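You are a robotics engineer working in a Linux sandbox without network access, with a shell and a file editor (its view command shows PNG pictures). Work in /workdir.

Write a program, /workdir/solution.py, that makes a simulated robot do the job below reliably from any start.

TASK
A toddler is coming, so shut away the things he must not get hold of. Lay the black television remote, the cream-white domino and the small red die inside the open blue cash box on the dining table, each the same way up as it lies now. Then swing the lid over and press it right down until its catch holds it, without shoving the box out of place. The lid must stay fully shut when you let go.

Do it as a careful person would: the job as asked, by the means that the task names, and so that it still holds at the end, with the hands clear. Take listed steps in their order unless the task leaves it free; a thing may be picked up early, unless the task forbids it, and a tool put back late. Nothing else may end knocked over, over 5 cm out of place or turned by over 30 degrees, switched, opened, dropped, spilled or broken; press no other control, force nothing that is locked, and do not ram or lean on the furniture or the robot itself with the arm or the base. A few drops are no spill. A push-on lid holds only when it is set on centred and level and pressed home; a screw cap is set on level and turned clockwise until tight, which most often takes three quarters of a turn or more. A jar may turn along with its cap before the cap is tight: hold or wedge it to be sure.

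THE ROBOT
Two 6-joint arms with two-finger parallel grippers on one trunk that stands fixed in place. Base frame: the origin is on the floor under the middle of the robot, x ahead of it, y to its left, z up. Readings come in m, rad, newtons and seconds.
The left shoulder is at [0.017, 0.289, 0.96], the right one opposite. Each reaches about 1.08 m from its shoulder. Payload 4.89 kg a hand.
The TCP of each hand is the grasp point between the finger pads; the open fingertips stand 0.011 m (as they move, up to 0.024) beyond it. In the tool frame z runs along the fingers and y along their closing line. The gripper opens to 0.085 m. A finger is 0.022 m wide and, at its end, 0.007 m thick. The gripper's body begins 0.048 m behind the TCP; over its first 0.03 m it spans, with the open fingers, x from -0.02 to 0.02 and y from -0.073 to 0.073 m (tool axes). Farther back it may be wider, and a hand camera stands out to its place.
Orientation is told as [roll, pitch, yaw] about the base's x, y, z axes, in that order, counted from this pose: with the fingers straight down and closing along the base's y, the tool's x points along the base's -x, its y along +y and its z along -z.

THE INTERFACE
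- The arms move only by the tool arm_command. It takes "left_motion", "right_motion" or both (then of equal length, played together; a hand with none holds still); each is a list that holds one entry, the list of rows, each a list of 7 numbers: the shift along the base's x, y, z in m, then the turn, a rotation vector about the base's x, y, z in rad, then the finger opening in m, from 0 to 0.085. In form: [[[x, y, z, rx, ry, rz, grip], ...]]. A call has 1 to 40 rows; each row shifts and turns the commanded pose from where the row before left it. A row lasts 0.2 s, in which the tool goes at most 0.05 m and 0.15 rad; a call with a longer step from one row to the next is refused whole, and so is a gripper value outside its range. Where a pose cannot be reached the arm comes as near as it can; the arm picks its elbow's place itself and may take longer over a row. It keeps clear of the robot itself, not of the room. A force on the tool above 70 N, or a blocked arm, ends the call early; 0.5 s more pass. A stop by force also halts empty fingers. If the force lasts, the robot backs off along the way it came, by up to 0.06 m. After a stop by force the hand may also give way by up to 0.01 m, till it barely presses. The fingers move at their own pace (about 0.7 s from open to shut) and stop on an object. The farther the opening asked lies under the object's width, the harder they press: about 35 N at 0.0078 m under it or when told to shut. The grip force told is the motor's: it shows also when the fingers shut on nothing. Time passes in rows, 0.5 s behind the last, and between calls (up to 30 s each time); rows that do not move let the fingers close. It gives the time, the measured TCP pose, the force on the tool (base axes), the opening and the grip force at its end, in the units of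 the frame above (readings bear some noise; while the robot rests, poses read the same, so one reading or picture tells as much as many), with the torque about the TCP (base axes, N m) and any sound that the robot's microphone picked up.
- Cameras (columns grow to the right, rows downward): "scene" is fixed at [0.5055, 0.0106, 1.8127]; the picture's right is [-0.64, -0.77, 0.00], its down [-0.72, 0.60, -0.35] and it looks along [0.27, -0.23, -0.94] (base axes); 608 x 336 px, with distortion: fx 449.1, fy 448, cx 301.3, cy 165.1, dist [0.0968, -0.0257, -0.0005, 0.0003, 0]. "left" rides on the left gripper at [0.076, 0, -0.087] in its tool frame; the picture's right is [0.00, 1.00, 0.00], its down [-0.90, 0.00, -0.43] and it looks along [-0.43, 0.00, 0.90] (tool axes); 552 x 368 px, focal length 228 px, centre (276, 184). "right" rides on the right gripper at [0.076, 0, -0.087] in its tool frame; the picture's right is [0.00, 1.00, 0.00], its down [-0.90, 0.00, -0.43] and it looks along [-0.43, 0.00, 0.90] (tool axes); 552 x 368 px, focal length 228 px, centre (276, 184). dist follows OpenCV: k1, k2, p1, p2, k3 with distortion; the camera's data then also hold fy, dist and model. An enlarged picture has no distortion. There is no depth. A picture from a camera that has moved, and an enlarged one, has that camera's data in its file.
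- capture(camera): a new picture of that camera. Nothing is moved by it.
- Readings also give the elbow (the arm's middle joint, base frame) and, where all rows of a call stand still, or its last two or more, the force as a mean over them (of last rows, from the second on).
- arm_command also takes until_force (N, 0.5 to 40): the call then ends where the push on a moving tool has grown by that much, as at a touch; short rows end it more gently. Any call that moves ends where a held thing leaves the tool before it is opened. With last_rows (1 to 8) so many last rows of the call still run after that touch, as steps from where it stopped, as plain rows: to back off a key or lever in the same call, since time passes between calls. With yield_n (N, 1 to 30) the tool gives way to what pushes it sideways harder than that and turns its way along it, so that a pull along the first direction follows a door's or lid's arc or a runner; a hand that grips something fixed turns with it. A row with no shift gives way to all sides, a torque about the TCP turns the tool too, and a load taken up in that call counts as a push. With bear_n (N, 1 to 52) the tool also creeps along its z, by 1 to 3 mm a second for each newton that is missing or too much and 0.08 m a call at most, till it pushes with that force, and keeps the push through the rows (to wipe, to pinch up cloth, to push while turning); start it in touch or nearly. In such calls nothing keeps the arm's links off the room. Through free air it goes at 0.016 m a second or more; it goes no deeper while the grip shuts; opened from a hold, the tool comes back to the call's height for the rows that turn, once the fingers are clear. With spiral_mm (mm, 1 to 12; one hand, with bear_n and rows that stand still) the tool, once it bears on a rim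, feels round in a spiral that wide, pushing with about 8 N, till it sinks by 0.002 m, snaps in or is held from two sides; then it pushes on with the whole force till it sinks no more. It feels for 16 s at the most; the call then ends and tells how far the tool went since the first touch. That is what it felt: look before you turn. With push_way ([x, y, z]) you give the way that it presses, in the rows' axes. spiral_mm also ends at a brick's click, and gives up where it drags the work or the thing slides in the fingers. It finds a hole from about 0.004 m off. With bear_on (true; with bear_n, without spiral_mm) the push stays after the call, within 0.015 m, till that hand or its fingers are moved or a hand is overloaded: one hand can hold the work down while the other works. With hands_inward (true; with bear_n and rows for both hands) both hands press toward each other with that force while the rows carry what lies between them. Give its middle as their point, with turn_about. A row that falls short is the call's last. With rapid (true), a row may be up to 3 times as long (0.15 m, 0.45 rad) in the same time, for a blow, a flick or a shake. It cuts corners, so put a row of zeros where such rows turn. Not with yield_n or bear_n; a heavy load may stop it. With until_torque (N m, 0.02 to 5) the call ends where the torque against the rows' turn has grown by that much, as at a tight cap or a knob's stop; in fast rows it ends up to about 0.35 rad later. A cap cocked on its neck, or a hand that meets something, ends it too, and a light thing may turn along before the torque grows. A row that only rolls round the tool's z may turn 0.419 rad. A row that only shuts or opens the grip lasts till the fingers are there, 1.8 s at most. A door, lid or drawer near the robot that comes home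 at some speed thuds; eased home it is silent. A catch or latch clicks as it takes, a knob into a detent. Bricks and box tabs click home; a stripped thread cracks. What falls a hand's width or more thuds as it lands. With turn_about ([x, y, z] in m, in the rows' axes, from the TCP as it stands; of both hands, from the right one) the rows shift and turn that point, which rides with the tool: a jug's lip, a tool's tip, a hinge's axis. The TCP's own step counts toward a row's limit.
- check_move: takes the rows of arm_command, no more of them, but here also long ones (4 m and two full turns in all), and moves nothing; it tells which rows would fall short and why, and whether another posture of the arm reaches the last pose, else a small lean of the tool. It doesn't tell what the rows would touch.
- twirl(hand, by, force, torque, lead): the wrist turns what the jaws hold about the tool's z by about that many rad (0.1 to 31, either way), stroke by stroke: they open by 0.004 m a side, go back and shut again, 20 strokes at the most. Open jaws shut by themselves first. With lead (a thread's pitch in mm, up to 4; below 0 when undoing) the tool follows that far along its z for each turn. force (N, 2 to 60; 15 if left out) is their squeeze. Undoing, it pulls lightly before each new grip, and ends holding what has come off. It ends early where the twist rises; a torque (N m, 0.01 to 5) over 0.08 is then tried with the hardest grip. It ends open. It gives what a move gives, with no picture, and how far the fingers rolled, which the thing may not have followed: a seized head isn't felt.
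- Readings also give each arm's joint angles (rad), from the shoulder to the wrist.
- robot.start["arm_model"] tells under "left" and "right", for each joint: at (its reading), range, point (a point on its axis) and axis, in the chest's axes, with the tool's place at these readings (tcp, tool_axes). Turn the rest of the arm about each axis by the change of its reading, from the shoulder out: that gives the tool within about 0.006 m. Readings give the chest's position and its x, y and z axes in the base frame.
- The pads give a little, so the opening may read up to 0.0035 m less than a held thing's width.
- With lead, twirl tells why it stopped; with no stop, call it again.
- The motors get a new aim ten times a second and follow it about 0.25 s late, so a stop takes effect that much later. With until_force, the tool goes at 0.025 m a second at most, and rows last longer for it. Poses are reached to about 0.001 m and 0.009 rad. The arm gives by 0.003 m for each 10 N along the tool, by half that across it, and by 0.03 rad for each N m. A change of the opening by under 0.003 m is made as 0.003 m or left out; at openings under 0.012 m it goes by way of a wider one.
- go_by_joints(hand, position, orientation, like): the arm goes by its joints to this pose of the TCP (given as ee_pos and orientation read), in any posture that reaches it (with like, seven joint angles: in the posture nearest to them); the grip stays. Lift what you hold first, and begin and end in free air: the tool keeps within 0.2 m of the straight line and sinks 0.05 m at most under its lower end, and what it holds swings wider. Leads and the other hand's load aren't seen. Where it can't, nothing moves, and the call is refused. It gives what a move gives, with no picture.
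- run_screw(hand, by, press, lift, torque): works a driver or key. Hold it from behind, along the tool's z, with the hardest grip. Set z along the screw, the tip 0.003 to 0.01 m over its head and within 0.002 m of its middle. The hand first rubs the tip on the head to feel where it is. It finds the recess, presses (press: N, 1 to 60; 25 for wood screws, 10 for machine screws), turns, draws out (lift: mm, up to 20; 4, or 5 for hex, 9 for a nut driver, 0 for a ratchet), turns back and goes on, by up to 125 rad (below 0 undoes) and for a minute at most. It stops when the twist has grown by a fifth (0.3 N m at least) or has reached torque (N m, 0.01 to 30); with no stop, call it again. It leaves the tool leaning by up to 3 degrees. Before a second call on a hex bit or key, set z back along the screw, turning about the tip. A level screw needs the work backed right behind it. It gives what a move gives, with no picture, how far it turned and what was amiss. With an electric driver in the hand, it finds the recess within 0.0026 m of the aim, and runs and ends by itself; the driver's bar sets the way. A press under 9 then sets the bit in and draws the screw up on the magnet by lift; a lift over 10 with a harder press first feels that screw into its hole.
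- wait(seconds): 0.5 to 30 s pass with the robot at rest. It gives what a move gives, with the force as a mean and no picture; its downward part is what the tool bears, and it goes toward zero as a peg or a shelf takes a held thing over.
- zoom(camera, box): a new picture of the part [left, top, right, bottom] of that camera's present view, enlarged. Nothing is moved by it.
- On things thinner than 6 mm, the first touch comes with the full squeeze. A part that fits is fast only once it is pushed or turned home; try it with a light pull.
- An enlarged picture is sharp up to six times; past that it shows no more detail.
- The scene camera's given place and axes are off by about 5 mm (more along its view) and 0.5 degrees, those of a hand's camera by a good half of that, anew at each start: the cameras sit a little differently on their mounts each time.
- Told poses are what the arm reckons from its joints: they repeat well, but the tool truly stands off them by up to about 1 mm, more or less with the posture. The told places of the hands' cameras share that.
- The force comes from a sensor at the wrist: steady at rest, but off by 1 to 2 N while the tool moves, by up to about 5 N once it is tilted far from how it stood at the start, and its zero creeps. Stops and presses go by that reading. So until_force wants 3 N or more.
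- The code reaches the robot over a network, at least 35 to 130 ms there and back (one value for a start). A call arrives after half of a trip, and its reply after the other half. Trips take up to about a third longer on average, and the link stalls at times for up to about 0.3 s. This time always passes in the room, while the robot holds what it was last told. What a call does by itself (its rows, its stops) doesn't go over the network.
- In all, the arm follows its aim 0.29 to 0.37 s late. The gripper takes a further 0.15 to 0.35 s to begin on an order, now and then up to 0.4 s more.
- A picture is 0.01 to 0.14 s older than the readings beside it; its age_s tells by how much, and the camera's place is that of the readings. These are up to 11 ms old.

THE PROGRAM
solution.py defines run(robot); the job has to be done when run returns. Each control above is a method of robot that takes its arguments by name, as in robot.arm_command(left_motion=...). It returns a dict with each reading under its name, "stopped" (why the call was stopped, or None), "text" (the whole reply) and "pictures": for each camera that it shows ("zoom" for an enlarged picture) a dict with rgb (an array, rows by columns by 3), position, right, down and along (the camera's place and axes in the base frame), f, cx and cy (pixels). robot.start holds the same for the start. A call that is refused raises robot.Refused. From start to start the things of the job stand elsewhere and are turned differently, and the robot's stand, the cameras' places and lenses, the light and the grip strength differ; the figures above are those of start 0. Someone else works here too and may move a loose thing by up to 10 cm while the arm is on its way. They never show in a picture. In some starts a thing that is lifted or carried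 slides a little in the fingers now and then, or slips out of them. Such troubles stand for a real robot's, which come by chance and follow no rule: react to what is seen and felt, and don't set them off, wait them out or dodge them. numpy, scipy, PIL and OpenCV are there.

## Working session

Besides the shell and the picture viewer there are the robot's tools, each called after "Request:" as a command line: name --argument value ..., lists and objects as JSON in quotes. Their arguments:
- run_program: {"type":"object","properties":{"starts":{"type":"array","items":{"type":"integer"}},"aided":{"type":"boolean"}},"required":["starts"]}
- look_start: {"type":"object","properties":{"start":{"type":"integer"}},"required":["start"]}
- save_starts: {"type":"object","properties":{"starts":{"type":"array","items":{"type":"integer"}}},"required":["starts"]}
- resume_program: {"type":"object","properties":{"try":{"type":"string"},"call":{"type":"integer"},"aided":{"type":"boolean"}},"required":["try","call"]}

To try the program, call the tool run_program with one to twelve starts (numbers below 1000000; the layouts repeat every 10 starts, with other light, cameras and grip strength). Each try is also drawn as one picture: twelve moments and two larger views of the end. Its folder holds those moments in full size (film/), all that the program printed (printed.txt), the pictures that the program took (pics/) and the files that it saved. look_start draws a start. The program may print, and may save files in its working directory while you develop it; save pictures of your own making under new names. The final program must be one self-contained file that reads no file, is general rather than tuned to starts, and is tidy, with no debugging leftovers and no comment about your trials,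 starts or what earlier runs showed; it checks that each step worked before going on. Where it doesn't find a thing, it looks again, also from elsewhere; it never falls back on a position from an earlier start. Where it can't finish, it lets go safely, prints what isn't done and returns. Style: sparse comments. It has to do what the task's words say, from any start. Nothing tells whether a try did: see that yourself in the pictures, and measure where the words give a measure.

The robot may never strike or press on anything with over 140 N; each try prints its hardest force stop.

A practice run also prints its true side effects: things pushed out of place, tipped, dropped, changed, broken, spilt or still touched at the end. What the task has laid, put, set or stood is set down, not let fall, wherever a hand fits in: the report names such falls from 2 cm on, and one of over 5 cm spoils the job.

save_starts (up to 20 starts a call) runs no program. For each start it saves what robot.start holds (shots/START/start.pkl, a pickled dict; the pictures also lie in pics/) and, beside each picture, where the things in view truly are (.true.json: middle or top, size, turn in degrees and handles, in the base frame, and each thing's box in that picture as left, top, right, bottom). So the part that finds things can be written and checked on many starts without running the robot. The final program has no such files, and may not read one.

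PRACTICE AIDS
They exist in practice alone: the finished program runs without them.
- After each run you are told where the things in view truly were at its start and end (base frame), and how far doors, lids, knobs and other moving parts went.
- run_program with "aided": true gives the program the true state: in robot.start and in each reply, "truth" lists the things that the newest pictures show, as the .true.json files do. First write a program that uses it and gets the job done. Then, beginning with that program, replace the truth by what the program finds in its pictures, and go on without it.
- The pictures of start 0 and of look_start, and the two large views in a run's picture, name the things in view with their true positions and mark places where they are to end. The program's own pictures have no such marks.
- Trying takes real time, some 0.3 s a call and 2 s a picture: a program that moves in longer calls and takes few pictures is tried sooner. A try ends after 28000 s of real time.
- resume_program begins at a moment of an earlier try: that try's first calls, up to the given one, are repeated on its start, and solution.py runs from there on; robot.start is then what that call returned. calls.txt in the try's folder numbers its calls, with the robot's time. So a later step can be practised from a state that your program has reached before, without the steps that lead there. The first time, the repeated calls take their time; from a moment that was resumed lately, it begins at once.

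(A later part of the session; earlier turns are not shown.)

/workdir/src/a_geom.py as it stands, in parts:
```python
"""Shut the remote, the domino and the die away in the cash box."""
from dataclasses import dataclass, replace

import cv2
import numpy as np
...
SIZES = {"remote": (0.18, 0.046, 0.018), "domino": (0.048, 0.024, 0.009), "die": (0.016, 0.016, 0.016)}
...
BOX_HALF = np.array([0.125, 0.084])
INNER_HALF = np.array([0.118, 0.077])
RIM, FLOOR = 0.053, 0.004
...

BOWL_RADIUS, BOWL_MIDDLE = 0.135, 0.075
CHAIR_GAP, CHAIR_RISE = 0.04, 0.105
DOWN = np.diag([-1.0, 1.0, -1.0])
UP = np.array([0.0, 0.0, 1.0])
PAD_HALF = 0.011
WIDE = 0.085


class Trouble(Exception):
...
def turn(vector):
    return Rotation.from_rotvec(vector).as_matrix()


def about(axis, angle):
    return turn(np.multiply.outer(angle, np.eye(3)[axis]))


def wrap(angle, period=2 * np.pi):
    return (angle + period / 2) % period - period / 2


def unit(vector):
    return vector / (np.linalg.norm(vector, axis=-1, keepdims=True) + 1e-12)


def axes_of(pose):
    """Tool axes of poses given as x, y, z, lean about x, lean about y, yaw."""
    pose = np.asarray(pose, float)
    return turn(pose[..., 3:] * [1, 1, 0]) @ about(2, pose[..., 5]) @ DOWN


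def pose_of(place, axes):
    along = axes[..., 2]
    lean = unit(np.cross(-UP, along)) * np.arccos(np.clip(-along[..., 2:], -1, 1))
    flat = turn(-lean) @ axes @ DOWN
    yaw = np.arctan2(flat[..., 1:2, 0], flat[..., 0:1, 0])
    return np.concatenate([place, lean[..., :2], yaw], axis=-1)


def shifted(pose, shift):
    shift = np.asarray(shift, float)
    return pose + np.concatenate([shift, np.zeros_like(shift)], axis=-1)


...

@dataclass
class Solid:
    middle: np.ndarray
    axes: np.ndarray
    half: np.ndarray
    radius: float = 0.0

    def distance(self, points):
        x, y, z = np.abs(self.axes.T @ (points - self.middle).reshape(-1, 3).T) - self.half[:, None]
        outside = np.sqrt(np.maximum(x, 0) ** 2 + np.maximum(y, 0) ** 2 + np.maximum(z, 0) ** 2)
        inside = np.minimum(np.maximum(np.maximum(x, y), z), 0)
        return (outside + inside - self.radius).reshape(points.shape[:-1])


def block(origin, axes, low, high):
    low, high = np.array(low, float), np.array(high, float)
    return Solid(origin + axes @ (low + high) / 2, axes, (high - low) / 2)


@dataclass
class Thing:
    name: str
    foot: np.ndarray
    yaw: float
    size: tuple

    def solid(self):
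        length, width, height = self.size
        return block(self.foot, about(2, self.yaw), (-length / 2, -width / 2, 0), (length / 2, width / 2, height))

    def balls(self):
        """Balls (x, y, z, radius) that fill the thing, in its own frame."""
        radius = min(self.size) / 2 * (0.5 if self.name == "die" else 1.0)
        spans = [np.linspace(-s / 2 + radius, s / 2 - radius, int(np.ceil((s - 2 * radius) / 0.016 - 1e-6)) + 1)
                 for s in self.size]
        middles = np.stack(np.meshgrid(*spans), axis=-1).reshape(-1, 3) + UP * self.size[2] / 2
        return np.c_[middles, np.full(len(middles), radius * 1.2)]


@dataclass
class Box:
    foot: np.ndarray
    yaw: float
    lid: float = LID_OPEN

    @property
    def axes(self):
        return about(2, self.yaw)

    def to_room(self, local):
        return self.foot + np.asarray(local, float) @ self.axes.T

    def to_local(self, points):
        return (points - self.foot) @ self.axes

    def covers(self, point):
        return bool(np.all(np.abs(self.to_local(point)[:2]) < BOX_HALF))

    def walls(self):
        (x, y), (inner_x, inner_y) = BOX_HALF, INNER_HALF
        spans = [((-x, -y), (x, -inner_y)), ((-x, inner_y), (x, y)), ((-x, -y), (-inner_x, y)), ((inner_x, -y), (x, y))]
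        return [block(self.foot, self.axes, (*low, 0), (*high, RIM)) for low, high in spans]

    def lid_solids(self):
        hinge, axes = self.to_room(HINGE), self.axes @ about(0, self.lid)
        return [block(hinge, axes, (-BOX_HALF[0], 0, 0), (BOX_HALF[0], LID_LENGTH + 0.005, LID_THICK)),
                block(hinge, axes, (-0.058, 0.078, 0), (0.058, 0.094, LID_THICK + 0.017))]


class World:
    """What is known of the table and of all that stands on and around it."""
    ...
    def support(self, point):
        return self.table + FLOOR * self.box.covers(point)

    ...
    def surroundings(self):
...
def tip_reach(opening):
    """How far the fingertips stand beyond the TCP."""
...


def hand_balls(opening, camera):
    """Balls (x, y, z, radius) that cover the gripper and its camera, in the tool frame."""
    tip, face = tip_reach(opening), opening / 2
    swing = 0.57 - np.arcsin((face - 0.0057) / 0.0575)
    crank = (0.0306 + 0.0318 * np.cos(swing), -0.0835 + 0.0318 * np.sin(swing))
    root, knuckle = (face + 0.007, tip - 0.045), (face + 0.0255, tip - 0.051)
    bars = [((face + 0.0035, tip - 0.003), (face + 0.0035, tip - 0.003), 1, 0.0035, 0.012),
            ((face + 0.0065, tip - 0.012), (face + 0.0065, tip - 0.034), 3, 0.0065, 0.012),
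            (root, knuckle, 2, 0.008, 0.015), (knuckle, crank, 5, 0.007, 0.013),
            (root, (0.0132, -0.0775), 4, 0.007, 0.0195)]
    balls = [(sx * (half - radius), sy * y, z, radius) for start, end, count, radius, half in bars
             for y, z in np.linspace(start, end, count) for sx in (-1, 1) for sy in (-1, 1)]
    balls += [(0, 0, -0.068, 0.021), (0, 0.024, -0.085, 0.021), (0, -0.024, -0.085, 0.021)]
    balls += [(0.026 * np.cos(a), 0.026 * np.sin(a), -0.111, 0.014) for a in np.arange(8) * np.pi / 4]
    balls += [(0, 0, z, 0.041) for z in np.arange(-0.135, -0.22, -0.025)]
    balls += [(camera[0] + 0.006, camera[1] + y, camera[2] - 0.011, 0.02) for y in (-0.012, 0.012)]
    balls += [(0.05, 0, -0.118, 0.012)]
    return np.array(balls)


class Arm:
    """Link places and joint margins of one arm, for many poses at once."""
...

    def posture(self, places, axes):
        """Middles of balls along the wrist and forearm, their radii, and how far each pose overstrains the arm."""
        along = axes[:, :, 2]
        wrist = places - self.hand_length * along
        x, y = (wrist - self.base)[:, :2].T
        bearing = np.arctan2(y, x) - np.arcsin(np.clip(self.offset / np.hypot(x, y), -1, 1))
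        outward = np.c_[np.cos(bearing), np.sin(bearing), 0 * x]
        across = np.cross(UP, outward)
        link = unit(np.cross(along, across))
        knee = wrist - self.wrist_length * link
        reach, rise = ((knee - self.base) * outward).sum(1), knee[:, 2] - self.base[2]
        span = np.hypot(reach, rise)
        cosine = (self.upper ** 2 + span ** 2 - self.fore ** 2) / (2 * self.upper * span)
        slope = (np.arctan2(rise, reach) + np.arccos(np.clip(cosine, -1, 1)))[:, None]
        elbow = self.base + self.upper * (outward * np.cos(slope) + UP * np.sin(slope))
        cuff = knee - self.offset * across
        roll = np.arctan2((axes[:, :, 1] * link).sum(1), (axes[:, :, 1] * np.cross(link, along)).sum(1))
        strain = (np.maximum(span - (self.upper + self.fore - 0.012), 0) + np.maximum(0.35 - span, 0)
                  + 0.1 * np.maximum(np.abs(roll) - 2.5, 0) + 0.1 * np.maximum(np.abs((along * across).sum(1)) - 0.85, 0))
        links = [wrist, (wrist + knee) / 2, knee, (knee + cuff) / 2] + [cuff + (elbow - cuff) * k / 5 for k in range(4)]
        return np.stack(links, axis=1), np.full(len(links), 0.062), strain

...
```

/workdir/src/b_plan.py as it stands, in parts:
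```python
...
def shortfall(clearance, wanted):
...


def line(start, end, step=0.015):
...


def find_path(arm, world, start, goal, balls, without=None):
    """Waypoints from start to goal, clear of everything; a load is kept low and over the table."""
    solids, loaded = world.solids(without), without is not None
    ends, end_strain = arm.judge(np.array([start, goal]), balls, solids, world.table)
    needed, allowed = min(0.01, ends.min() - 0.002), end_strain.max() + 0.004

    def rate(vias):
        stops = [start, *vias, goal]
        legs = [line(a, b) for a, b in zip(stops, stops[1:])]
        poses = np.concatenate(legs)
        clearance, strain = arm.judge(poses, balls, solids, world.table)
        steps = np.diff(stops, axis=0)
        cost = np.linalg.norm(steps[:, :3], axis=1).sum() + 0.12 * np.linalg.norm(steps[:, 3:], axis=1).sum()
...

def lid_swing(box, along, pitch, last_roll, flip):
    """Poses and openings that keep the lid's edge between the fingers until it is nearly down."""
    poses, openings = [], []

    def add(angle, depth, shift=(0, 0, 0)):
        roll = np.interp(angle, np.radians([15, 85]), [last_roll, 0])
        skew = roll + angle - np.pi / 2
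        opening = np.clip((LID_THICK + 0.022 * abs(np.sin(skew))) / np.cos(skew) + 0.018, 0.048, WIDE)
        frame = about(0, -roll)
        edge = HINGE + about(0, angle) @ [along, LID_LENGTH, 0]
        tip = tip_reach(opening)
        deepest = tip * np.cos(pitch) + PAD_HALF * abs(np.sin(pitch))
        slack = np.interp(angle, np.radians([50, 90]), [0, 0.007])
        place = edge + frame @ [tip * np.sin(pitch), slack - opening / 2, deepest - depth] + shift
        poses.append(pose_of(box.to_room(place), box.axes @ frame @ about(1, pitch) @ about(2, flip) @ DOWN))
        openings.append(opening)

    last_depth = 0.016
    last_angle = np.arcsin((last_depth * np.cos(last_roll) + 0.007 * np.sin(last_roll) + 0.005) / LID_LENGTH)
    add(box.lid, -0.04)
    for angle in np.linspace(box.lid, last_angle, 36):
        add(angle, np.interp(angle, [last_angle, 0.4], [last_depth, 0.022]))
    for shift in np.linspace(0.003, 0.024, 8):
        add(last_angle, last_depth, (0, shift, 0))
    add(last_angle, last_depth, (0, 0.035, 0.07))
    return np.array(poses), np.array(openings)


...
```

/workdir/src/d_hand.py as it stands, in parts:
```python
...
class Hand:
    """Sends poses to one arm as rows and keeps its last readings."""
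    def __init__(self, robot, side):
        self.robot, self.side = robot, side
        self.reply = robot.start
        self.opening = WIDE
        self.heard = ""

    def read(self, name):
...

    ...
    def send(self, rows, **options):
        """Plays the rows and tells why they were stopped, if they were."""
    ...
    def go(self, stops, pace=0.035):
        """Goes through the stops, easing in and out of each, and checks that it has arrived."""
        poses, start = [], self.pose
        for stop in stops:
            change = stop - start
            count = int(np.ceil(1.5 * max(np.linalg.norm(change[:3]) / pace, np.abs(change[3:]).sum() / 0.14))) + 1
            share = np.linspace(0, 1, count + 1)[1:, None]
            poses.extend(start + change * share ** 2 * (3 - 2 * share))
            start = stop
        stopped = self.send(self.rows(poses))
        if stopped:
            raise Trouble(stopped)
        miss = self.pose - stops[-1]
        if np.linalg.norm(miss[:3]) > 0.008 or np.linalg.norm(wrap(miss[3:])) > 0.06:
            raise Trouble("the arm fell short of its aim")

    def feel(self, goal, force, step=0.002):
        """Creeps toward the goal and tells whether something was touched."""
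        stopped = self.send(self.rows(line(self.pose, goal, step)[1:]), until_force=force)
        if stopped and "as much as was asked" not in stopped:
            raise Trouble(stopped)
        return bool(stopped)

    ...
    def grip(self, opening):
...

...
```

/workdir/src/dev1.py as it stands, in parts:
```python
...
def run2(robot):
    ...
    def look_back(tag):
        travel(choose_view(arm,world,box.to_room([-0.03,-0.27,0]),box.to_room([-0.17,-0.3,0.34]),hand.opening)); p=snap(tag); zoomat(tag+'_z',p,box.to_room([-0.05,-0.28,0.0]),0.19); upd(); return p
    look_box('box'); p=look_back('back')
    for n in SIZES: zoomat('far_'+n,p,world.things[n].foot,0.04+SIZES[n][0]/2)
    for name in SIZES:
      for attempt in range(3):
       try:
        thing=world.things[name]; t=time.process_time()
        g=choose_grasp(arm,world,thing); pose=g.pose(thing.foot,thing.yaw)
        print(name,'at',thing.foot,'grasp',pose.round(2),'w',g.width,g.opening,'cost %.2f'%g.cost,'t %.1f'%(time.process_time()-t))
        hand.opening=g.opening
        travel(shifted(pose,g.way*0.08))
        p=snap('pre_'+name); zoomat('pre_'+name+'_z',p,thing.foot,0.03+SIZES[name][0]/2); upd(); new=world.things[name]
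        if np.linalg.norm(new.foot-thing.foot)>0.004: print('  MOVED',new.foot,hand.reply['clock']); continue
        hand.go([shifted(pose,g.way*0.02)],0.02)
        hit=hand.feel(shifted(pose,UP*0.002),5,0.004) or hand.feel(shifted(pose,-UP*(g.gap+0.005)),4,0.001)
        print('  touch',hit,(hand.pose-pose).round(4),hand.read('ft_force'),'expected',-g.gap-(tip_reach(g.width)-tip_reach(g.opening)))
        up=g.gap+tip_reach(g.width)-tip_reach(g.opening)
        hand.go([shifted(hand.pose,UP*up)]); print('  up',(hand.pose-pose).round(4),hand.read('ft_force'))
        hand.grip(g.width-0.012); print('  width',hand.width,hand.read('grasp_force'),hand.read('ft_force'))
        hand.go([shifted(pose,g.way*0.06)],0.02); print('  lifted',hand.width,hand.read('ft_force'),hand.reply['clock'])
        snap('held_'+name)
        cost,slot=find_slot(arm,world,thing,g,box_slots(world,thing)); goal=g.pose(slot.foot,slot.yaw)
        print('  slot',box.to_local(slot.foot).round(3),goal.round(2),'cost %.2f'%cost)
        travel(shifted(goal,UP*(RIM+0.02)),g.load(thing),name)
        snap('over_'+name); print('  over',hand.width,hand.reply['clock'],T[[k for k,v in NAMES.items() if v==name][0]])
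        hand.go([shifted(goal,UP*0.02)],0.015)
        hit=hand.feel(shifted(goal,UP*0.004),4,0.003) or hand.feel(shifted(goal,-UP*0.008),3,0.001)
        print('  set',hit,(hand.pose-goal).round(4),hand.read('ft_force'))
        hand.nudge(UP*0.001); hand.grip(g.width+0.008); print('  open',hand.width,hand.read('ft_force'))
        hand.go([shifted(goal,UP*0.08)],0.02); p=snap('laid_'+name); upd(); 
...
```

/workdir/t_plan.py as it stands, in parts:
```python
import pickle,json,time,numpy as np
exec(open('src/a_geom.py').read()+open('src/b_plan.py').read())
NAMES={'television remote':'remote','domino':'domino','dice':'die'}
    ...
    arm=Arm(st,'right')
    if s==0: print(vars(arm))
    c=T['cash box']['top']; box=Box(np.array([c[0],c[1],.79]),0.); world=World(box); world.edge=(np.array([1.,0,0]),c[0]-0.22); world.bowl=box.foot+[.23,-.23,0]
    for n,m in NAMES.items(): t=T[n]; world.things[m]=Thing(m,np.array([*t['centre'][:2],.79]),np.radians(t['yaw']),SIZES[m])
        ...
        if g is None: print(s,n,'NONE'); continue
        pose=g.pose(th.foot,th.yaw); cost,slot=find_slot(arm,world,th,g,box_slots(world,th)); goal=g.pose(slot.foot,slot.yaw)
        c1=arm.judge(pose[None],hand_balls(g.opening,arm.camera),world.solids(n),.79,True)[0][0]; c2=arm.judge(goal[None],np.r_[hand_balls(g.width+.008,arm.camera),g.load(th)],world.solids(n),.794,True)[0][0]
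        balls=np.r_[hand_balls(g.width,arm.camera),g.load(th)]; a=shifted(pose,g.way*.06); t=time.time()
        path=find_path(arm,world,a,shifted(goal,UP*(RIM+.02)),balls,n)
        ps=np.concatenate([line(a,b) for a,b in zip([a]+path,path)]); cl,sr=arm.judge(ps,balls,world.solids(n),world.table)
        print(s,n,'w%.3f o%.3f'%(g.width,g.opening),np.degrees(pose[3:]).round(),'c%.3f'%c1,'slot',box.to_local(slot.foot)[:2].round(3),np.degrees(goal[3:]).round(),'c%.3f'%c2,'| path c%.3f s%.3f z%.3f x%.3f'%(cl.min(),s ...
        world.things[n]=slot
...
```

View /workdir/v/m.png

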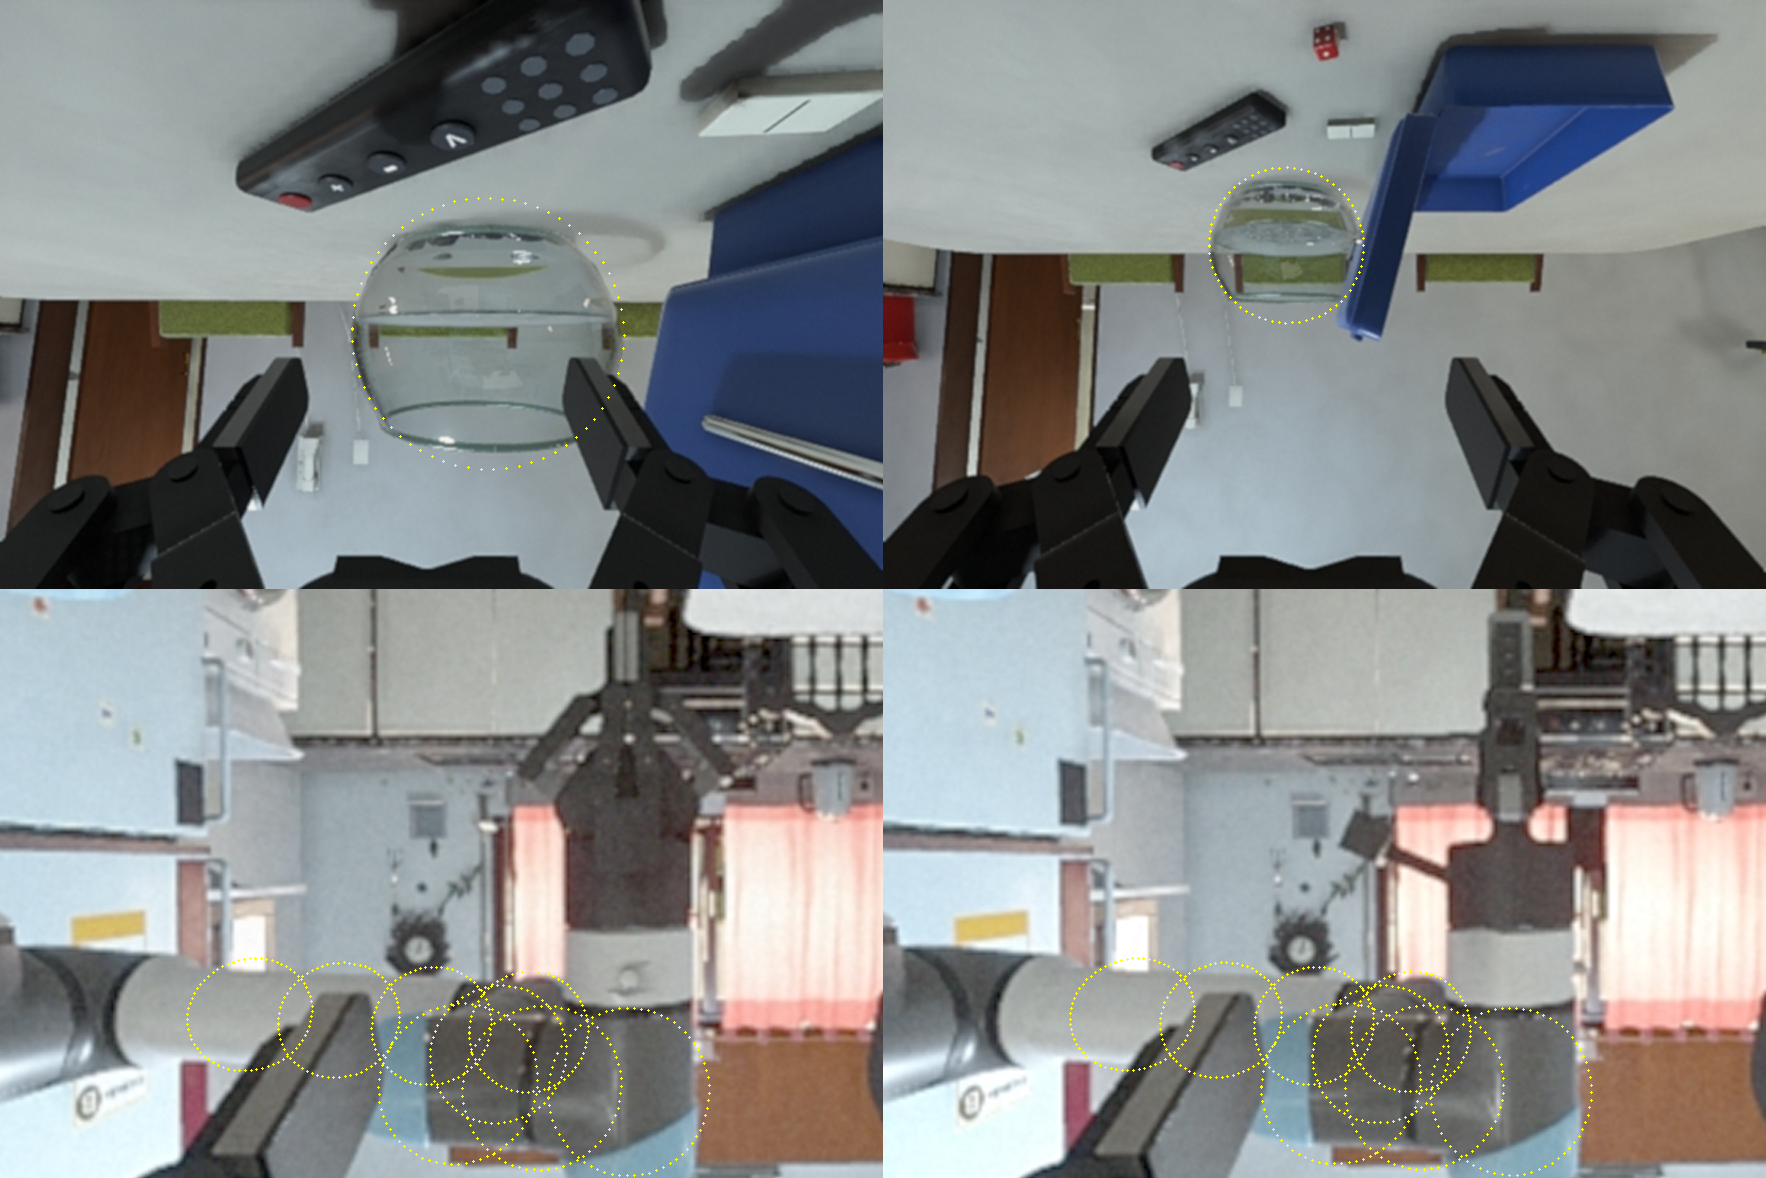

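```bash
cd /workdir; python3 - <<'E'
import re
a=open('src/a_geom.py').read()
a=a.replace("INNER_HALF = np.array([0.118, 0.077])","INNER_HALF = np.array([0.1215, 0.0805])")
a=a.replace("BOWL_RADIUS, BOWL_MIDDLE = 0.135, 0.075","BOWL_RADIUS, BOWL_MIDDLE = 0.13, 0.088")
a=a.replace('''    def balls(self):
        """Balls (x, y, z, radius) that fill the thing, in its own frame."""''','''    @property
    def long(self):
        return self.size[0] > WIDE

    def balls(self):
        """Balls (x, y, z, radius) that fill the thing, in its own frame."""''')
a=a.replace('''"""Balls (x, y, z, radius) that cover the gripper and its camera, in the tool frame."""''','''"""Balls (x, y, z, radius, may touch the floor) that cover the gripper and its camera, in the tool frame."""''')
a=a.replace('''    balls += [(0.05, 0, -0.118, 0.012)]
    return np.array(balls)''','''    balls = np.array(balls + [(0.05, 0, -0.118, 0.012)])
    return np.c_[balls, balls[:, 2] > tip - 0.015]''')
i=a.index("    def posture(")
a=a[:i]+'''    def posture(self, poses):
        """For each pose: middles of balls along wrist and forearm, how far it overstrains the arm, and its yaw
        counted the way that the last joint can turn."""
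        axes = axes_of(poses)
        along = axes[:, :, 2]
        wrist = poses[:, :3] - self.hand_length * along
        x, y = (wrist - self.base)[:, :2].T
        bearing = np.arctan2(y, x) - np.arcsin(np.clip(self.offset / np.hypot(x, y), -1, 1))
        outward = np.c_[np.cos(bearing), np.sin(bearing), 0 * x]
        across = np.cross(UP, outward)
        link = unit(np.cross(along, across))
        knee = wrist - self.wrist_length * link
        reach, rise = ((knee - self.base) * outward).sum(1), knee[:, 2] - self.base[2]
        span = np.hypot(reach, rise)
        cosine = (self.upper ** 2 + span ** 2 - self.fore ** 2) / (2 * self.upper * span)
        slope = (np.arctan2(rise, reach) + np.arccos(np.clip(cosine, -1, 1)))[:, None]
        elbow = self.base + self.upper * (outward * np.cos(slope) + UP * np.sin(slope))
        cuff = knee - self.offset * across
        roll = np.arctan2((axes[:, :, 1] * link).sum(1), (axes[:, :, 1] * np.cross(link, along)).sum(1))
        strain = np.maximum(span - (self.upper + self.fore - 0.01), 0) + np.maximum(0.35 - span, 0)
        strain += 0.1 * (np.maximum(np.abs(roll) - 2.85, 0) + np.maximum(np.abs((along * across).sum(1)) - 0.85, 0))
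        links = [wrist, (wrist + knee) / 2, knee - 0.018 * link, *np.linspace(knee, cuff + 0.13 * (cuff - knee), 5),
                 *np.linspace(cuff, elbow, 11)[1:6]]
        return np.stack(links, axis=1), strain, bearing - roll + wrap(poses[:, 5] - bearing + roll)

    def unwound(self, poses):
        poses = np.array(poses, float)
        poses[..., 5] = self.posture(poses.reshape(-1, 6))[2].reshape(poses.shape[:-1])
        return poses

    def judge(self, poses, balls, solids, floor, touching=False):
        """Clearance and strain of each pose. With touching, the fingertips and their load may meet the floor."""
        links, strain, _ = self.posture(poses)
        points = np.concatenate([poses[:, None, :3] + balls[:, :3] @ axes_of(poses).transpose(0, 2, 1), links], axis=1)
        radii = np.r_[balls[:, 3], np.full(links.shape[1], LINK_RADIUS)]
        gaps = points[..., 2] - floor
        if touching:
            gaps[:, np.flatnonzero(balls[:, 4])] = 1.0
        for solid in solids:
            gaps = np.minimum(gaps, solid.distance(points))
        return (gaps - radii).min(1), strain
'''
a=a.replace("WIDE = 0.085\n","WIDE = 0.085\nLINK_RADIUS = 0.046\n")
open('src/a_geom.py','w').write(a)

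b=open('src/b_plan.py').read()
b=b.replace('''    solids, loaded = world.solids(without), without is not None
''','''    solids, loaded = world.solids(without), without is not None
    start, goal = arm.unwound([start, goal])
''')
i=b.index("@dataclass\nclass Grasp"); j=b.index("def lid_swing")
b=b[:i]+'''@dataclass
class Grasp:
    """The tool's place and axes in the held thing's frame. Closing turns the thing by twist; way leads out."""
    place: np.ndarray
    axes: np.ndarray
    width: float
    opening: float
    gap: float
    twist: float
    kind: tuple
    way: np.ndarray = None
    cost: float = 0.0

    def holding(self, foot, yaw):
        axes = about(2, yaw)
        return pose_of(foot + axes @ self.place, axes @ self.axes)

    def taking(self, thing):
        return self.holding(thing.foot, thing.yaw + self.twist)

    def load(self, thing):
        balls = thing.balls()
        return np.c_[(balls[:, :3] - self.place) @ self.axes, balls[:, 3], np.ones(len(balls))]


def side_grasp(thing, quarter, tilt, slide, twist, slack):
    """Pads flat on two opposite sides, the tool tilted about the closing line."""
    length, width, height = thing.size[quarter % 2], thing.size[1 - quarter % 2], thing.size[2]
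    gap = min(height / 5, 0.004)
    leaning = about(1, tilt) @ DOWN
    across, back = np.meshgrid(np.linspace(-PAD_HALF, PAD_HALF, 23), np.linspace(0, 0.03, 31))
    pad = np.c_[across.ravel(), 0 * back.ravel(), tip_reach(width) - back.ravel()] @ leaning.T
    rise = gap - pad[:, 2].min()
    touch = pad[pad[:, 2] + rise < height, 0].mean()
    heading = about(2, quarter * np.pi / 2)
    opening = width * np.cos(twist) + length * abs(np.sin(twist)) + slack
    return Grasp(heading @ [slide - touch, 0, rise], heading @ leaning, width, opening, gap, twist, (width, tilt, slide))


def find_grasps(arm, world, thing, twists):
    solids = world.solids(thing.name)
    away = world.box.axes @ [0, -1.0, 0]
    grasps = []
    for quarter, tilt, slide, twist, slack in product(
            (0, 2) if thing.long else range(4), np.radians(np.arange(-55, 56, 5)),
            (0, -0.015, 0.015, -0.03, 0.03) if thing.long else (0,), twists, (0.018, 0.01)):
        grasp = side_grasp(thing, quarter, tilt, slide, twist, slack)
        pose = grasp.taking(thing)
        backward = -axes_of(pose)[:, 2]
        ways = unit(np.array([backward + UP, UP, backward, backward + 0.5 * away]))
        poses = shifted(pose, ways[:, None] * np.linspace(0, APPROACH, 4)[:, None]).reshape(-1, 6)
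        balls = np.r_[hand_balls(grasp.opening, arm.camera), grasp.load(thing)]
        clearance, strain = (values.reshape(4, 4) for values in
                             arm.judge(poses, balls, solids, world.support(thing.foot), touching=True))
        costs = 2 * shortfall(clearance, 0.025).mean(1) + 5 * shortfall(clearance.min(1), 0.016) + 0.02 * np.arange(4)
        costs[(strain.max(1) > 0) | (clearance.min(1) < 0.002)] = np.inf
        cost = costs.min() + 1.2 * tilt ** 2 + 0.04 * pose[5] ** 2 + 25 * abs(slide) + 0.7 * (slack < 0.012)
        if cost < np.inf and grasp.opening <= WIDE:
            grasps.append(replace(grasp, way=ways[costs.argmin()], cost=cost + 4 * abs(twist)))
    return sorted(grasps, key=lambda grasp: grasp.cost)


def box_slots(world, thing):
    """Free places on the box's floor, as feet, yaws and costs."""
    box = world.box
    xs = np.arange(-0.02, 0.021, 0.005) if thing.long else np.arange(-0.09, 0.091, 0.015)
    ys = np.arange(-0.03, 0.031, 0.003) if thing.long else np.arange(-0.06, 0.061, 0.004)
    yaws = np.radians([0, 180] if thing.long else np.arange(0, 360, 15))
    x, y, yaw = (values.ravel() for values in np.meshgrid(xs, ys, yaws))
    feet, yaw = box.to_room(np.c_[x, y, np.full(len(x), FLOOR)]), yaw + box.yaw
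    balls = thing.balls()
    points = feet[:, None] + balls[:, :3] @ about(2, yaw).transpose(0, 2, 1)
    room = np.min([(solid.distance(points) - balls[:, 3]).min(1) for solid in world.solids(thing.name)], axis=0)
    costs = 3 * shortfall(room, 0.022) + (40 * (y + 0.03) if thing.long else 0)
    keep = np.argsort(costs, kind="stable")[:1500]
    keep = keep[room[keep] > 0.003]
    return feet[keep], yaw[keep], costs[keep]


def find_slot(arm, world, thing, grasp, slots):
    """The best of the slots for this grasp, as cost and the thing as it would lie there."""
    feet, yaws, costs = slots
    if not len(feet):
        return np.inf, None
    poses = grasp.holding(feet, yaws)
    balls = hand_balls(grasp.width + RELEASE, arm.camera)
    clearance, strain = arm.judge(poses, balls, world.solids(thing.name), feet[0, 2], touching=True)
    strain += arm.posture(shifted(poses, UP * OVER_RIM))[1]
    costs = costs + 5 * shortfall(clearance, 0.016) + 0.04 * poses[:, 5] ** 2
    costs[(strain > 0) | (clearance < 0.002)] = np.inf
    best = costs.argmin()
    return costs[best], replace(thing, foot=feet[best], yaw=yaws[best])


def choose_grasp(arm, world, thing):
    """The grasp that is best for both taking the thing and laying it in the box, or None."""
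    slots = box_slots(world, thing)
    slot_costs, best_cost, best = {}, np.inf, None
    for twists in ([0.0], np.radians([-30, -20, -10, 10, 20, 30]))[:1 if thing.long else 2]:
        if best is not None and best.cost < 2.5:
            break
        for grasp in find_grasps(arm, world, thing, twists):
            if grasp.cost + slots[2].min(initial=np.inf) >= best_cost:
                break
            if grasp.kind not in slot_costs:
                slot_costs[grasp.kind] = find_slot(arm, world, thing, grasp, slots)[0]
            if grasp.cost + slot_costs[grasp.kind] < best_cost:
                best_cost, best = grasp.cost + slot_costs[grasp.kind], grasp
    return best


'''+b[j:]
open('src/b_plan.py','w').write(b)
a=open('src/a_geom.py').read()
a=a.replace("from dataclasses import dataclass, replace\n","from dataclasses import dataclass, replace\nfrom itertools import product\n")
a=a.replace("LINK_RADIUS = 0.046\n","LINK_RADIUS = 0.046\nAPPROACH, OVER_RIM, RELEASE = 0.075, 0.072, 0.008\n")
open('src/a_geom.py','w').write(a)
d=open('src/d_hand.py').read()
d=d.replace('''        self.robot, self.side = robot, side
''','''        self.robot, self.side = robot, side
        self.arm = Arm(robot.start, side)
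''').replace('''        poses, start = [], self.pose
        for stop in stops:''','''        poses, (start, *stops) = [], self.arm.unwound([self.pose, *stops])
        for stop in stops:''').replace("line(self.pose, goal, step)","line(*self.arm.unwound([self.pose, goal]), step)")
open('src/d_hand.py','w').write(d)
for f in ('t_plan.py','src/dev1.py'):
    t=open(f).read()
    t=t.replace("g.pose(th.foot,th.yaw)","g.taking(th)").replace("g.pose(thing.foot,thing.yaw)","g.taking(thing)").replace("g.pose(slot","g.holding(slot")
    t=t.replace("a=shifted(pose,g.way*.06)","a=arm.unwound(shifted(pose,g.way*.06))").replace("'w%.3f o%.3f'%(g.width,g.opening)","'w%.3f o%.3f tw%.0f sl%.3f'%(g.width,g.opening,np.degrees(g.twist),g.kind[2])").replace("    if s==0: print(vars(arm))\n","")
    open(f,'w').write(t)
E
python3 t_plan.py | grep -v lid
```

```text
0 remote w0.046 o0.064 tw0 sl-0.015 [-5.  1. 82.] c0.022 slot [-0.005 -0.009] [ 0.  5. -0.] c0.012 | path c0.023 s0.000 z1.065 x0.765 t 0.9 0.8
0 domino w0.048 o0.066 tw0 sl0.000 [  9. -12.  38.] c0.007 slot [-0.045  0.04 ] [-15.   0. -90.] c0.012 | path c0.018 s0.000 z0.896 x0.695 t 0.3 0.5
0 die w0.016 o0.034 tw0 sl0.000 [ 3. -9. 19.] c0.021 slot [-0.06  -0.056] [-10.   0. -90.] c0.009 | path c0.022 s0.000 z0.896 x0.694 t 0.8 0.6
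1 remote w0.046 o0.064 tw0 sl-0.030 [  4.   3. -53.] c0.024 slot [-0.005 -0.009] [0. 5. 0.] c0.012 | path c0.023 s0.000 z1.067 x0.800 t 0.7 0.7
1 domino w0.024 o0.042 tw0 sl0.000 [30.  3. 95.] c0.012 slot [-0.06   0.048] [ 21. -21.  45.] c0.005 | path c0.023 s0.000 z0.898 x0.694 t 0.3 0.6
1 die w0.016 o0.034 tw0 sl0.000 [ 14.   5. 108.] c0.017 slot [-0.06  -0.056] [-15.   0. -90.] c0.007 | path c0.023 s0.000 z0.898 x0.691 t 0.5 0.7
2 remote w0.046 o0.064 tw0 sl-0.030 [  4.   4. -45.] c0.024 slot [-0.005 -0.009] [0. 5. 0.] c0.012 | path c0.023 s0.000 z1.062 x0.722 t 1.0 0.7
2 domino NONE
2 die w0.016 o0.034 tw0 sl0.000 [ -6.  -8. -40.] c0.021 slot [-0.06  0.04] [-10.   0. -90.] c0.013 | path c0.022 s0.000 z1.065 x0.820 t 0.5 0.7
3 remote w0.046 o0.064 tw0 sl-0.015 [29. -8. 75.] c0.023 slot [-0.01  -0.006] [  0. -30.   0.] c0.014 | path c0.027 s0.000 z1.072 x0.824 t 1.0 0.7
3 domino w0.024 o0.042 tw0 sl0.000 [  4.   3. 131.] c0.020 slot [-0.06   0.048] [ -5.   0. -90.] c0.006 | path c0.024 s0.000 z0.896 x0.694 t 0.6 0.6
3 die w0.016 o0.034 tw0 sl0.000 [  2. -10.  10.] c0.021 slot [-0.06  -0.056] [-10.   0. -90.] c0.011 | path c0.022 s0.000 z1.066 x0.820 t 0.4 0.6
4 remote w0.046 o0.064 tw0 sl-0.015 [-14. -27. -27.] c0.020 slot [-0.01  -0.006] [ -0. -30.  -0.] c0.014 | path c0.024 s0.000 z1.068 x0.782 t 0.8 0.7
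4 domino w0.048 o0.066 tw0 sl0.000 [ 17. -11.  56.] c0.022 slot [-0.045 -0.056] [-20.   0. -90.] c0.003 | path c0.023 s0.000 z0.897 x0.710 t 0.3 0.6
4 die w0.016 o0.034 tw0 sl0.000 [ 0. -5.  1.] c0.021 slot [-0.06   0.044] [ -5.   0. -90.] c0.012 | path c0.023 s0.000 z0.897 x0.692 t 0.5 0.6
5 remote w0.046 o0.064 tw0 sl-0.030 [-0.  5.  4.] c0.019 slot [-0.005 -0.009] [0. 5. 0.] c0.012 | path c0.020 s0.000 z1.061 x0.725 t 0.7 0.7
5 domino w0.024 o0.042 tw0 sl0.000 [-3.  4. 41.] c0.017 slot [-0.06   0.048] [-5.  0. 90.] c0.008 | path c0.024 s0.000 z0.900 x0.695 t 1.2 0.6
5 die w0.016 o0.034 tw0 sl0.000 [  3. -10.  17.] c0.021 slot [-0.06  -0.056] [-10.   0. -90.] c0.011 | path c0.024 s0.000 z0.897 x0.699 t 0.7 0.7
6 remote w0.046 o0.064 tw0 sl-0.015 [ -2. -25.  -4.] c0.024 slot [-0.005 -0.006] [ -0. -25.  -0.] c0.014 | path c0.024 s0.000 z1.068 x0.851 t 0.7 0.8
6 domino w0.024 o0.042 tw0 sl0.000 [ -5.  -0. -86.] c0.020 slot [-0.06   0.048] [ -5.   0. -90.] c0.006 | path c0.023 s0.000 z0.905 x0.742 t 0.7 0.6
6 die w0.016 o0.034 tw0 sl0.000 [19. -7. 68.] c0.021 slot [-0.06  -0.056] [ -19.    5. -105.] c0.007 | path c0.021 s0.000 z0.898 x0.743 t 0.5 0.7
7 remote w0.046 o0.064 tw0 sl0.000 [  5.   2. -69.] c0.014 slot [-0.01  -0.009] [ 0.  5. -0.] c0.012 | path c0.014 s0.000 z1.063 x0.703 t 0.9 0.7
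7 domino w0.048 o0.066 tw0 sl0.000 [ 20.   4. 102.] c0.007 slot [-0.06  -0.056] [ -19.    5. -105.] c0.002 | path c0.017 s0.000 z1.071 x0.821 t 0.4 0.7
7 die w0.016 o0.034 tw0 sl0.000 [-3.  9. 20.] c0.021 slot [-0.045  0.04 ] [-10.   0.  90.] c0.013 | path c0.024 s0.000 z0.899 x0.698 t 0.5 0.6
8 remote w0.046 o0.064 tw0 sl0.000 [  5.   1. -80.] c0.024 slot [-0.01  -0.009] [0. 5. 0.] c0.012 | path c0.026 s0.000 z1.068 x0.831 t 0.8 0.7
8 domino w0.048 o0.066 tw0 sl0.000 [  2. -10.  12.] c0.023 slot [-0.045  0.04 ] [-10.   0. -90.] c0.013 | path c0.024 s0.000 z0.897 x0.698 t 0.8 0.6
8 die w0.016 o0.034 tw0 sl0.000 [  9.   4. 116.] c0.021 slot [-0.06  -0.056] [-10.   0. -90.] c0.009 | path c0.023 s0.000 z0.896 x0.694 t 0.7 0.7
9 remote w0.046 o0.064 tw0 sl0.000 [-5.  0. 86.] c0.024 slot [-0.01  -0.009] [ 0.  5. -0.] c0.012 | path c0.025 s0.000 z1.067 x0.810 t 0.9 0.7
9 domino w0.024 o0.042 tw0 sl0.000 [15. -4. 76.] c0.007 slot [-0.06   0.044] [-15.   0. -90.] c0.005 | path c0.021 s0.000 z0.901 x0.691 t 0.4 0.7
9 die w0.016 o0.034 tw0 sl0.000 [ 2. -5. 22.] c0.021 slot [-0.015  0.044] [ -5.  -1. -75.] c0.009 | path c0.022 s0.000 z1.065 x0.865 t 0.6 0.6
```

```bash
cd /workdir; sed -i 's/balls\[:, 2\] > tip - 0.015/balls[:, 2] > tip - 0.036/' src/a_geom.py; cat > t2.py <<'E'
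import pickle,json,time,numpy as np
exec(open('src/a_geom.py').read()+open('src/b_plan.py').read())
NAMES={'television remote':'remote','domino':'domino','dice':'die'}
np.set_printoptions(suppress=True,linewidth=160)
s=2
st=pickle.load(open(f'shots/{s}/start.pkl','rb')); T={t['name']:t for t in json.load(open(f'shots/{s}/pics/000_scene.true.json'))['things']}
arm=Arm(st,'right')
c=T['cash box']['top']; box=Box(np.array([c[0],c[1],.79]),0.); world=World(box); world.edge=(np.array([1.,0,0]),c[0]-0.22); world.bowl=box.foot+[.23,-.23,0]
for n,m in NAMES.items(): t=T[n]; world.things[m]=Thing(m,np.array([*t['centre'][:2],.79]),np.radians(t['yaw']),SIZES[m])
world.things['remote']=Thing('remote',box.to_room([-.005,-.009,.004]),0,SIZES['remote'])
th=world.things['domino']; slots=box_slots(world,th)
for tw in (0,-10,-20,-30,-40):
  for tilt in (10,20,30,40,50):
    out=[]
    for q in (0,2):
      for sg in (1,-1):
        g=side_grasp(th,q,np.radians(tilt*sg),0,np.radians(tw),0.01); p=g.taking(th)
        if p[3]<0: continue
        b=hand_balls(g.opening,arm.camera)
        out.append([arm.judge(p[None],b,so,.79,True)[0][0].round(3) for so in (box.lid_solids(),world.surroundings())]+[arm.judge(p[None],b,[],.79,True)[1][0].round(3),round(find_slot(arm,world,th,g,slots)[0],1)])
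    print(tw,tilt,np.array(out).tolist())
E
python3 t2.py
```

```text
0 10 [[0.003, -0.023, 0.0, 4.3], [-0.023, -0.023, 0.0, 4.1]]
0 20 [[0.023, -0.028, 0.0, 4.5], [-0.028, -0.028, 0.0, 4.5]]
0 30 [[0.034, -0.032, 0.0, 3.5], [-0.007, -0.032, 0.0, 3.2]]
0 40 [[0.029, -0.033, 0.0, inf], [0.015, -0.033, 0.0, 4.0]]
0 50 [[0.006, -0.033, 0.0, inf], [0.023, -0.033, 0.0, inf]]
-10 10 [[0.003, -0.023, 0.0, 4.3], [-0.024, -0.023, 0.0, 4.1]]
-10 20 [[0.023, -0.025, 0.0, 4.5], [-0.029, -0.025, 0.0, 4.5]]
-10 30 [[0.035, -0.025, 0.0, 3.5], [-0.008, -0.025, 0.0, 3.2]]
-10 40 [[0.03, -0.024, 0.0, inf], [0.013, -0.024, 0.0, 4.0]]
-10 50 [[0.006, -0.022, 0.0, inf], [0.024, -0.022, 0.0, inf]]
-20 10 [[0.004, -0.021, 0.0, 4.3], [-0.028, -0.021, 0.0, 4.1]]
-20 20 [[0.022, -0.02, 0.0, 4.5], [-0.029, -0.02, 0.0, 4.5]]
-20 30 [[0.035, -0.017, 0.0, 3.5], [-0.01, -0.017, 0.0, 3.2]]
-20 40 [[0.03, -0.013, 0.0, inf], [0.011, -0.013, 0.0, 4.0]]
-20 50 [[0.006, -0.008, 0.0, inf], [0.024, -0.008, 0.0, inf]]
-30 10 [[0.001, -0.017, 0.0, 4.3], [-0.033, -0.017, 0.0, 4.1]]
-30 20 [[0.015, -0.013, 0.0, 4.5], [-0.029, -0.013, 0.0, 4.5]]
-30 30 [[0.028, -0.008, 0.0, 3.5], [-0.011, -0.008, 0.0, 3.2]]
-30 40 [[0.03, -0.003, 0.0, inf], [0.009, -0.003, 0.0, 4.0]]
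-30 50 [[0.006, 0.001, 0.0, inf], [0.025, 0.001, 0.0, inf]]
-40 10 [[-0.002, -0.012, 0.0, 4.3], [-0.027, -0.012, 0.0, 4.1]]
-40 20 [[0.007, -0.006, 0.0, 4.5], [-0.027, -0.006, 0.0, 4.5]]
-40 30 [[0.018, -0.002, 0.0, 3.5], [-0.011, -0.002, 0.0, 3.2]]
-40 40 [[0.03, 0.003, 0.0, inf], [0.008, 0.003, 0.0, 4.0]]
-40 50 [[0.006, 0.006, 0.0, inf], [0.021, 0.008, 0.0, inf]]
```

```bash
cd /workdir; cat > src/dev0.py <<'E'

def run(robot):
    np.set_printoptions(suppress=True,linewidth=160)
    hand=Hand(robot,'right'); arm=hand.arm
    box=Box(np.array([.88,-.03,.79]),0.); world=World(box); world.edge=(np.array([1.,0,0]),.66); world.bowl=box.foot+[.23,-.23,0]
    def tr(n):
        r=robot.capture(camera='right'); return [(t['centre'],t['yaw'],t['tilt']) for t in r['truth'] if t['name']==n]
    def drag(c,h,n,heading,force,vec):
        R=about(2,heading)@about(1,np.radians(-40))@about(2,np.pi)@DOWN
        tips=np.array([[x,0,tip_reach(0)] for x in (-PAD_HALF,PAD_HALF)])@R.T
        pose=pose_of(np.array([*c,.79+h])-tips[tips[:,2].argmin()],R)
        pre=shifted(pose,-R[:,2]*0.05+UP*0.01); hand.opening=0
        print(arm.judge(np.array([pose,pre]),hand_balls(0,arm.camera),world.solids(),.79,True))
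        hand.go(find_path(arm,world,hand.pose,pre,hand_balls(0,arm.camera))); print(tr(n))
        hand.go([shifted(pose,UP*0.008)],0.02); print(hand.feel(shifted(pose,-UP*.004),3,0.001),hand.pose[:3]-pose[:3])
        for k in range(2):
            print(hand.send([[*(np.array(vec)/16),0,0,0,0,0]]*8,bear_n=force,push_way=[0,0,-1]),hand.read('ft_force'),hand.pose[:3]-pose[:3],tr(n))
        hand.go([shifted(hand.pose,UP*0.04)]); print(tr(n))
    drag([.943,-.202],.009,'domino',np.radians(50),5,[-.06,-.05])
    drag([.978,-.452],.016,'dice',np.radians(35),3,[-.06,0.0])
    hand.go([shifted(hand.pose,UP*0.05)])
    r=robot.capture(camera='scene')
    for n,m,tw,tilt in (('dice','die',30,-30),('domino','domino',25,-20)):
        t=[t for t in r['truth'] if t['name']==n][0]
        th=Thing(m,np.array([*t['centre'][:2],.79]),np.radians(t['yaw']),SIZES[m]); world.things={m:th}
        g=find_grasps(arm,world,th,[np.radians(tw)])[0]; pose=g.taking(th); hand.opening=g.opening; print(g.kind,pose)
        hand.go(find_path(arm,world,hand.pose,shifted(pose,g.way*.07),hand_balls(g.opening,arm.camera))); hand.go([pose],0.015); print(tr(n))
        hand.grip(g.width-.012); print(hand.width,tr(n),np.degrees(th.yaw+g.twist))
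        hand.grip(hand.width+.004); hand.grip(g.width-.012); print(hand.width,tr(n))
        hand.grip(g.opening); hand.go([shifted(pose,g.way*.07)])
E
cat src/a_geom.py src/b_plan.py src/d_hand.py src/dev0.py > solution.py
```

```text
(no output)
```

Request:
run_program --starts '[2]' --aided true

```text
start 2: the program ran to its end; ended at 67 s after 42 calls; force stops 0; side effects: none; picture: runs/006_start2/film.png
truly, at the start (base frame, m): television remote middle [0.741, -0.37, 0.799], turned -45.0 degrees; cash box top [0.88, -0.03, 0.794], turned -180.0 degrees; domino middle [0.943, -0.202, 0.794], turned 93.0 degrees; dice middle [0.978, -0.452, 0.798], turned -130.0 degrees; cash box lid middle [0.88, -0.16, 0.924], turned to 105.0 degrees (shut 0.0, open 105.0); television remote volume key middle [0.719, -0.348, 0.81], slid to -0.0 (shut 0.0, open 0.002); television remote channel down key middle [0.742, -0.371, 0.81], slid to -0.0 (shut 0.0, open 0.002); television remote channel up key middle [0.766, -0.395, 0.81], slid to -0.0 (shut 0.0, open 0.002); television remote power key middle [0.789, -0.418, 0.81], slid to -0.0 (shut 0.0, open 0.002)
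truly, at the end (base frame, m): television remote middle [0.741, -0.37, 0.799], turned -45.0 degrees; cash box top [0.88, -0.03, 0.794], turned -180.0 degrees; domino middle [0.883, -0.251, 0.794], turned 93.0 degrees; dice middle [0.921, -0.452, 0.798], turned -129.0 degrees; cash box lid middle [0.88, -0.16, 0.924], turned to 105.0 degrees (shut 0.0, open 105.0); glass bowl middle [1.11, -0.26, 0.874], turned -180.0 degrees; cash box middle [0.88, -0.03, 0.816], turned -180.0 degrees
truly, parts that move: cash box lid turns from 0 (shut) to 105 (open) degrees: 105 at the start, 105 to 105 on the way, 105 at the end; television remote volume key slides from 0 (shut) to 2 (open) mm: -0 at the start, -0 to -0 on the way, -0 at the end; television remote channel down key slides from 0 (shut) to 2 (open) mm: -0 at the start, -0 to -0 on the way, -0 at the end; television remote channel up key slides from 0 (shut) to 2 (open) mm: -0 at the start, -0 to -0 on the way, -0 at the end; television remote power key slides from 0 (shut) to 2 (open) mm: -0 at the start, -0 to -0 on the way, -0 at the end
(array([0.00446347, 0.0159853 ]), array([0., 0.]))
[([0.943, -0.202, 0.794], 93.0, 0)]
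True [-0.00021065  0.00026937  0.00017821]
None [0.7 2.1 6.5] [-0.03041065 -0.02433063  0.00017821] [([0.913, -0.226, 0.794], 93.0, 0)]
None [0.8 1.8 4.7] [-0.06091065 -0.04903063  0.00017821] [([0.883, -0.251, 0.794], 93.0, 0)]
[([0.883, -0.251, 0.794], 93.0, 0)]
(array([0.04250782, 0.09081004]), array([0., 0.]))
[([0.978, -0.452, 0.798], -130.0, 0)]
True [-0.00005145 -0.0003048   0.00037821]
None [0.4 0.6 2.8] [-0.03025145 -0.0000048   0.00007821] [([0.949, -0.452, 0.798], -130.0, 0)]
None [-0.7  0.2  1.1] [-0.06055145 -0.0002048   0.00037821] [([0.921, -0.452, 0.798], -130.0, 0)]
[([0.921, -0.452, 0.798], -130.0, 0)]
(0.016, np.float64(0.0), 0) [ 0.921      -0.452       0.81765398  0.         -0.         -0.17453293]
[([0.921, -0.452, 0.798], -130.0, 0)]
0.0218 [([0.921, -0.452, 0.798], -129.0, 0)] -100.00000000000001
0.0218 [([0.921, -0.452, 0.798], -129.0, 0)]
(0.048, np.float64(-0.17453292519943295), 0) [ 0.88126723 -0.25192133  0.81489352  0.08193825 -0.15410343  0.48869219]
[([0.883, -0.251, 0.794], 93.0, 0)]
0.0538 [([0.883, -0.252, 0.795], 93.0, 0)] 118.00000000000001
0.0538 [([0.883, -0.251, 0.795], 93.0, 0)]
```

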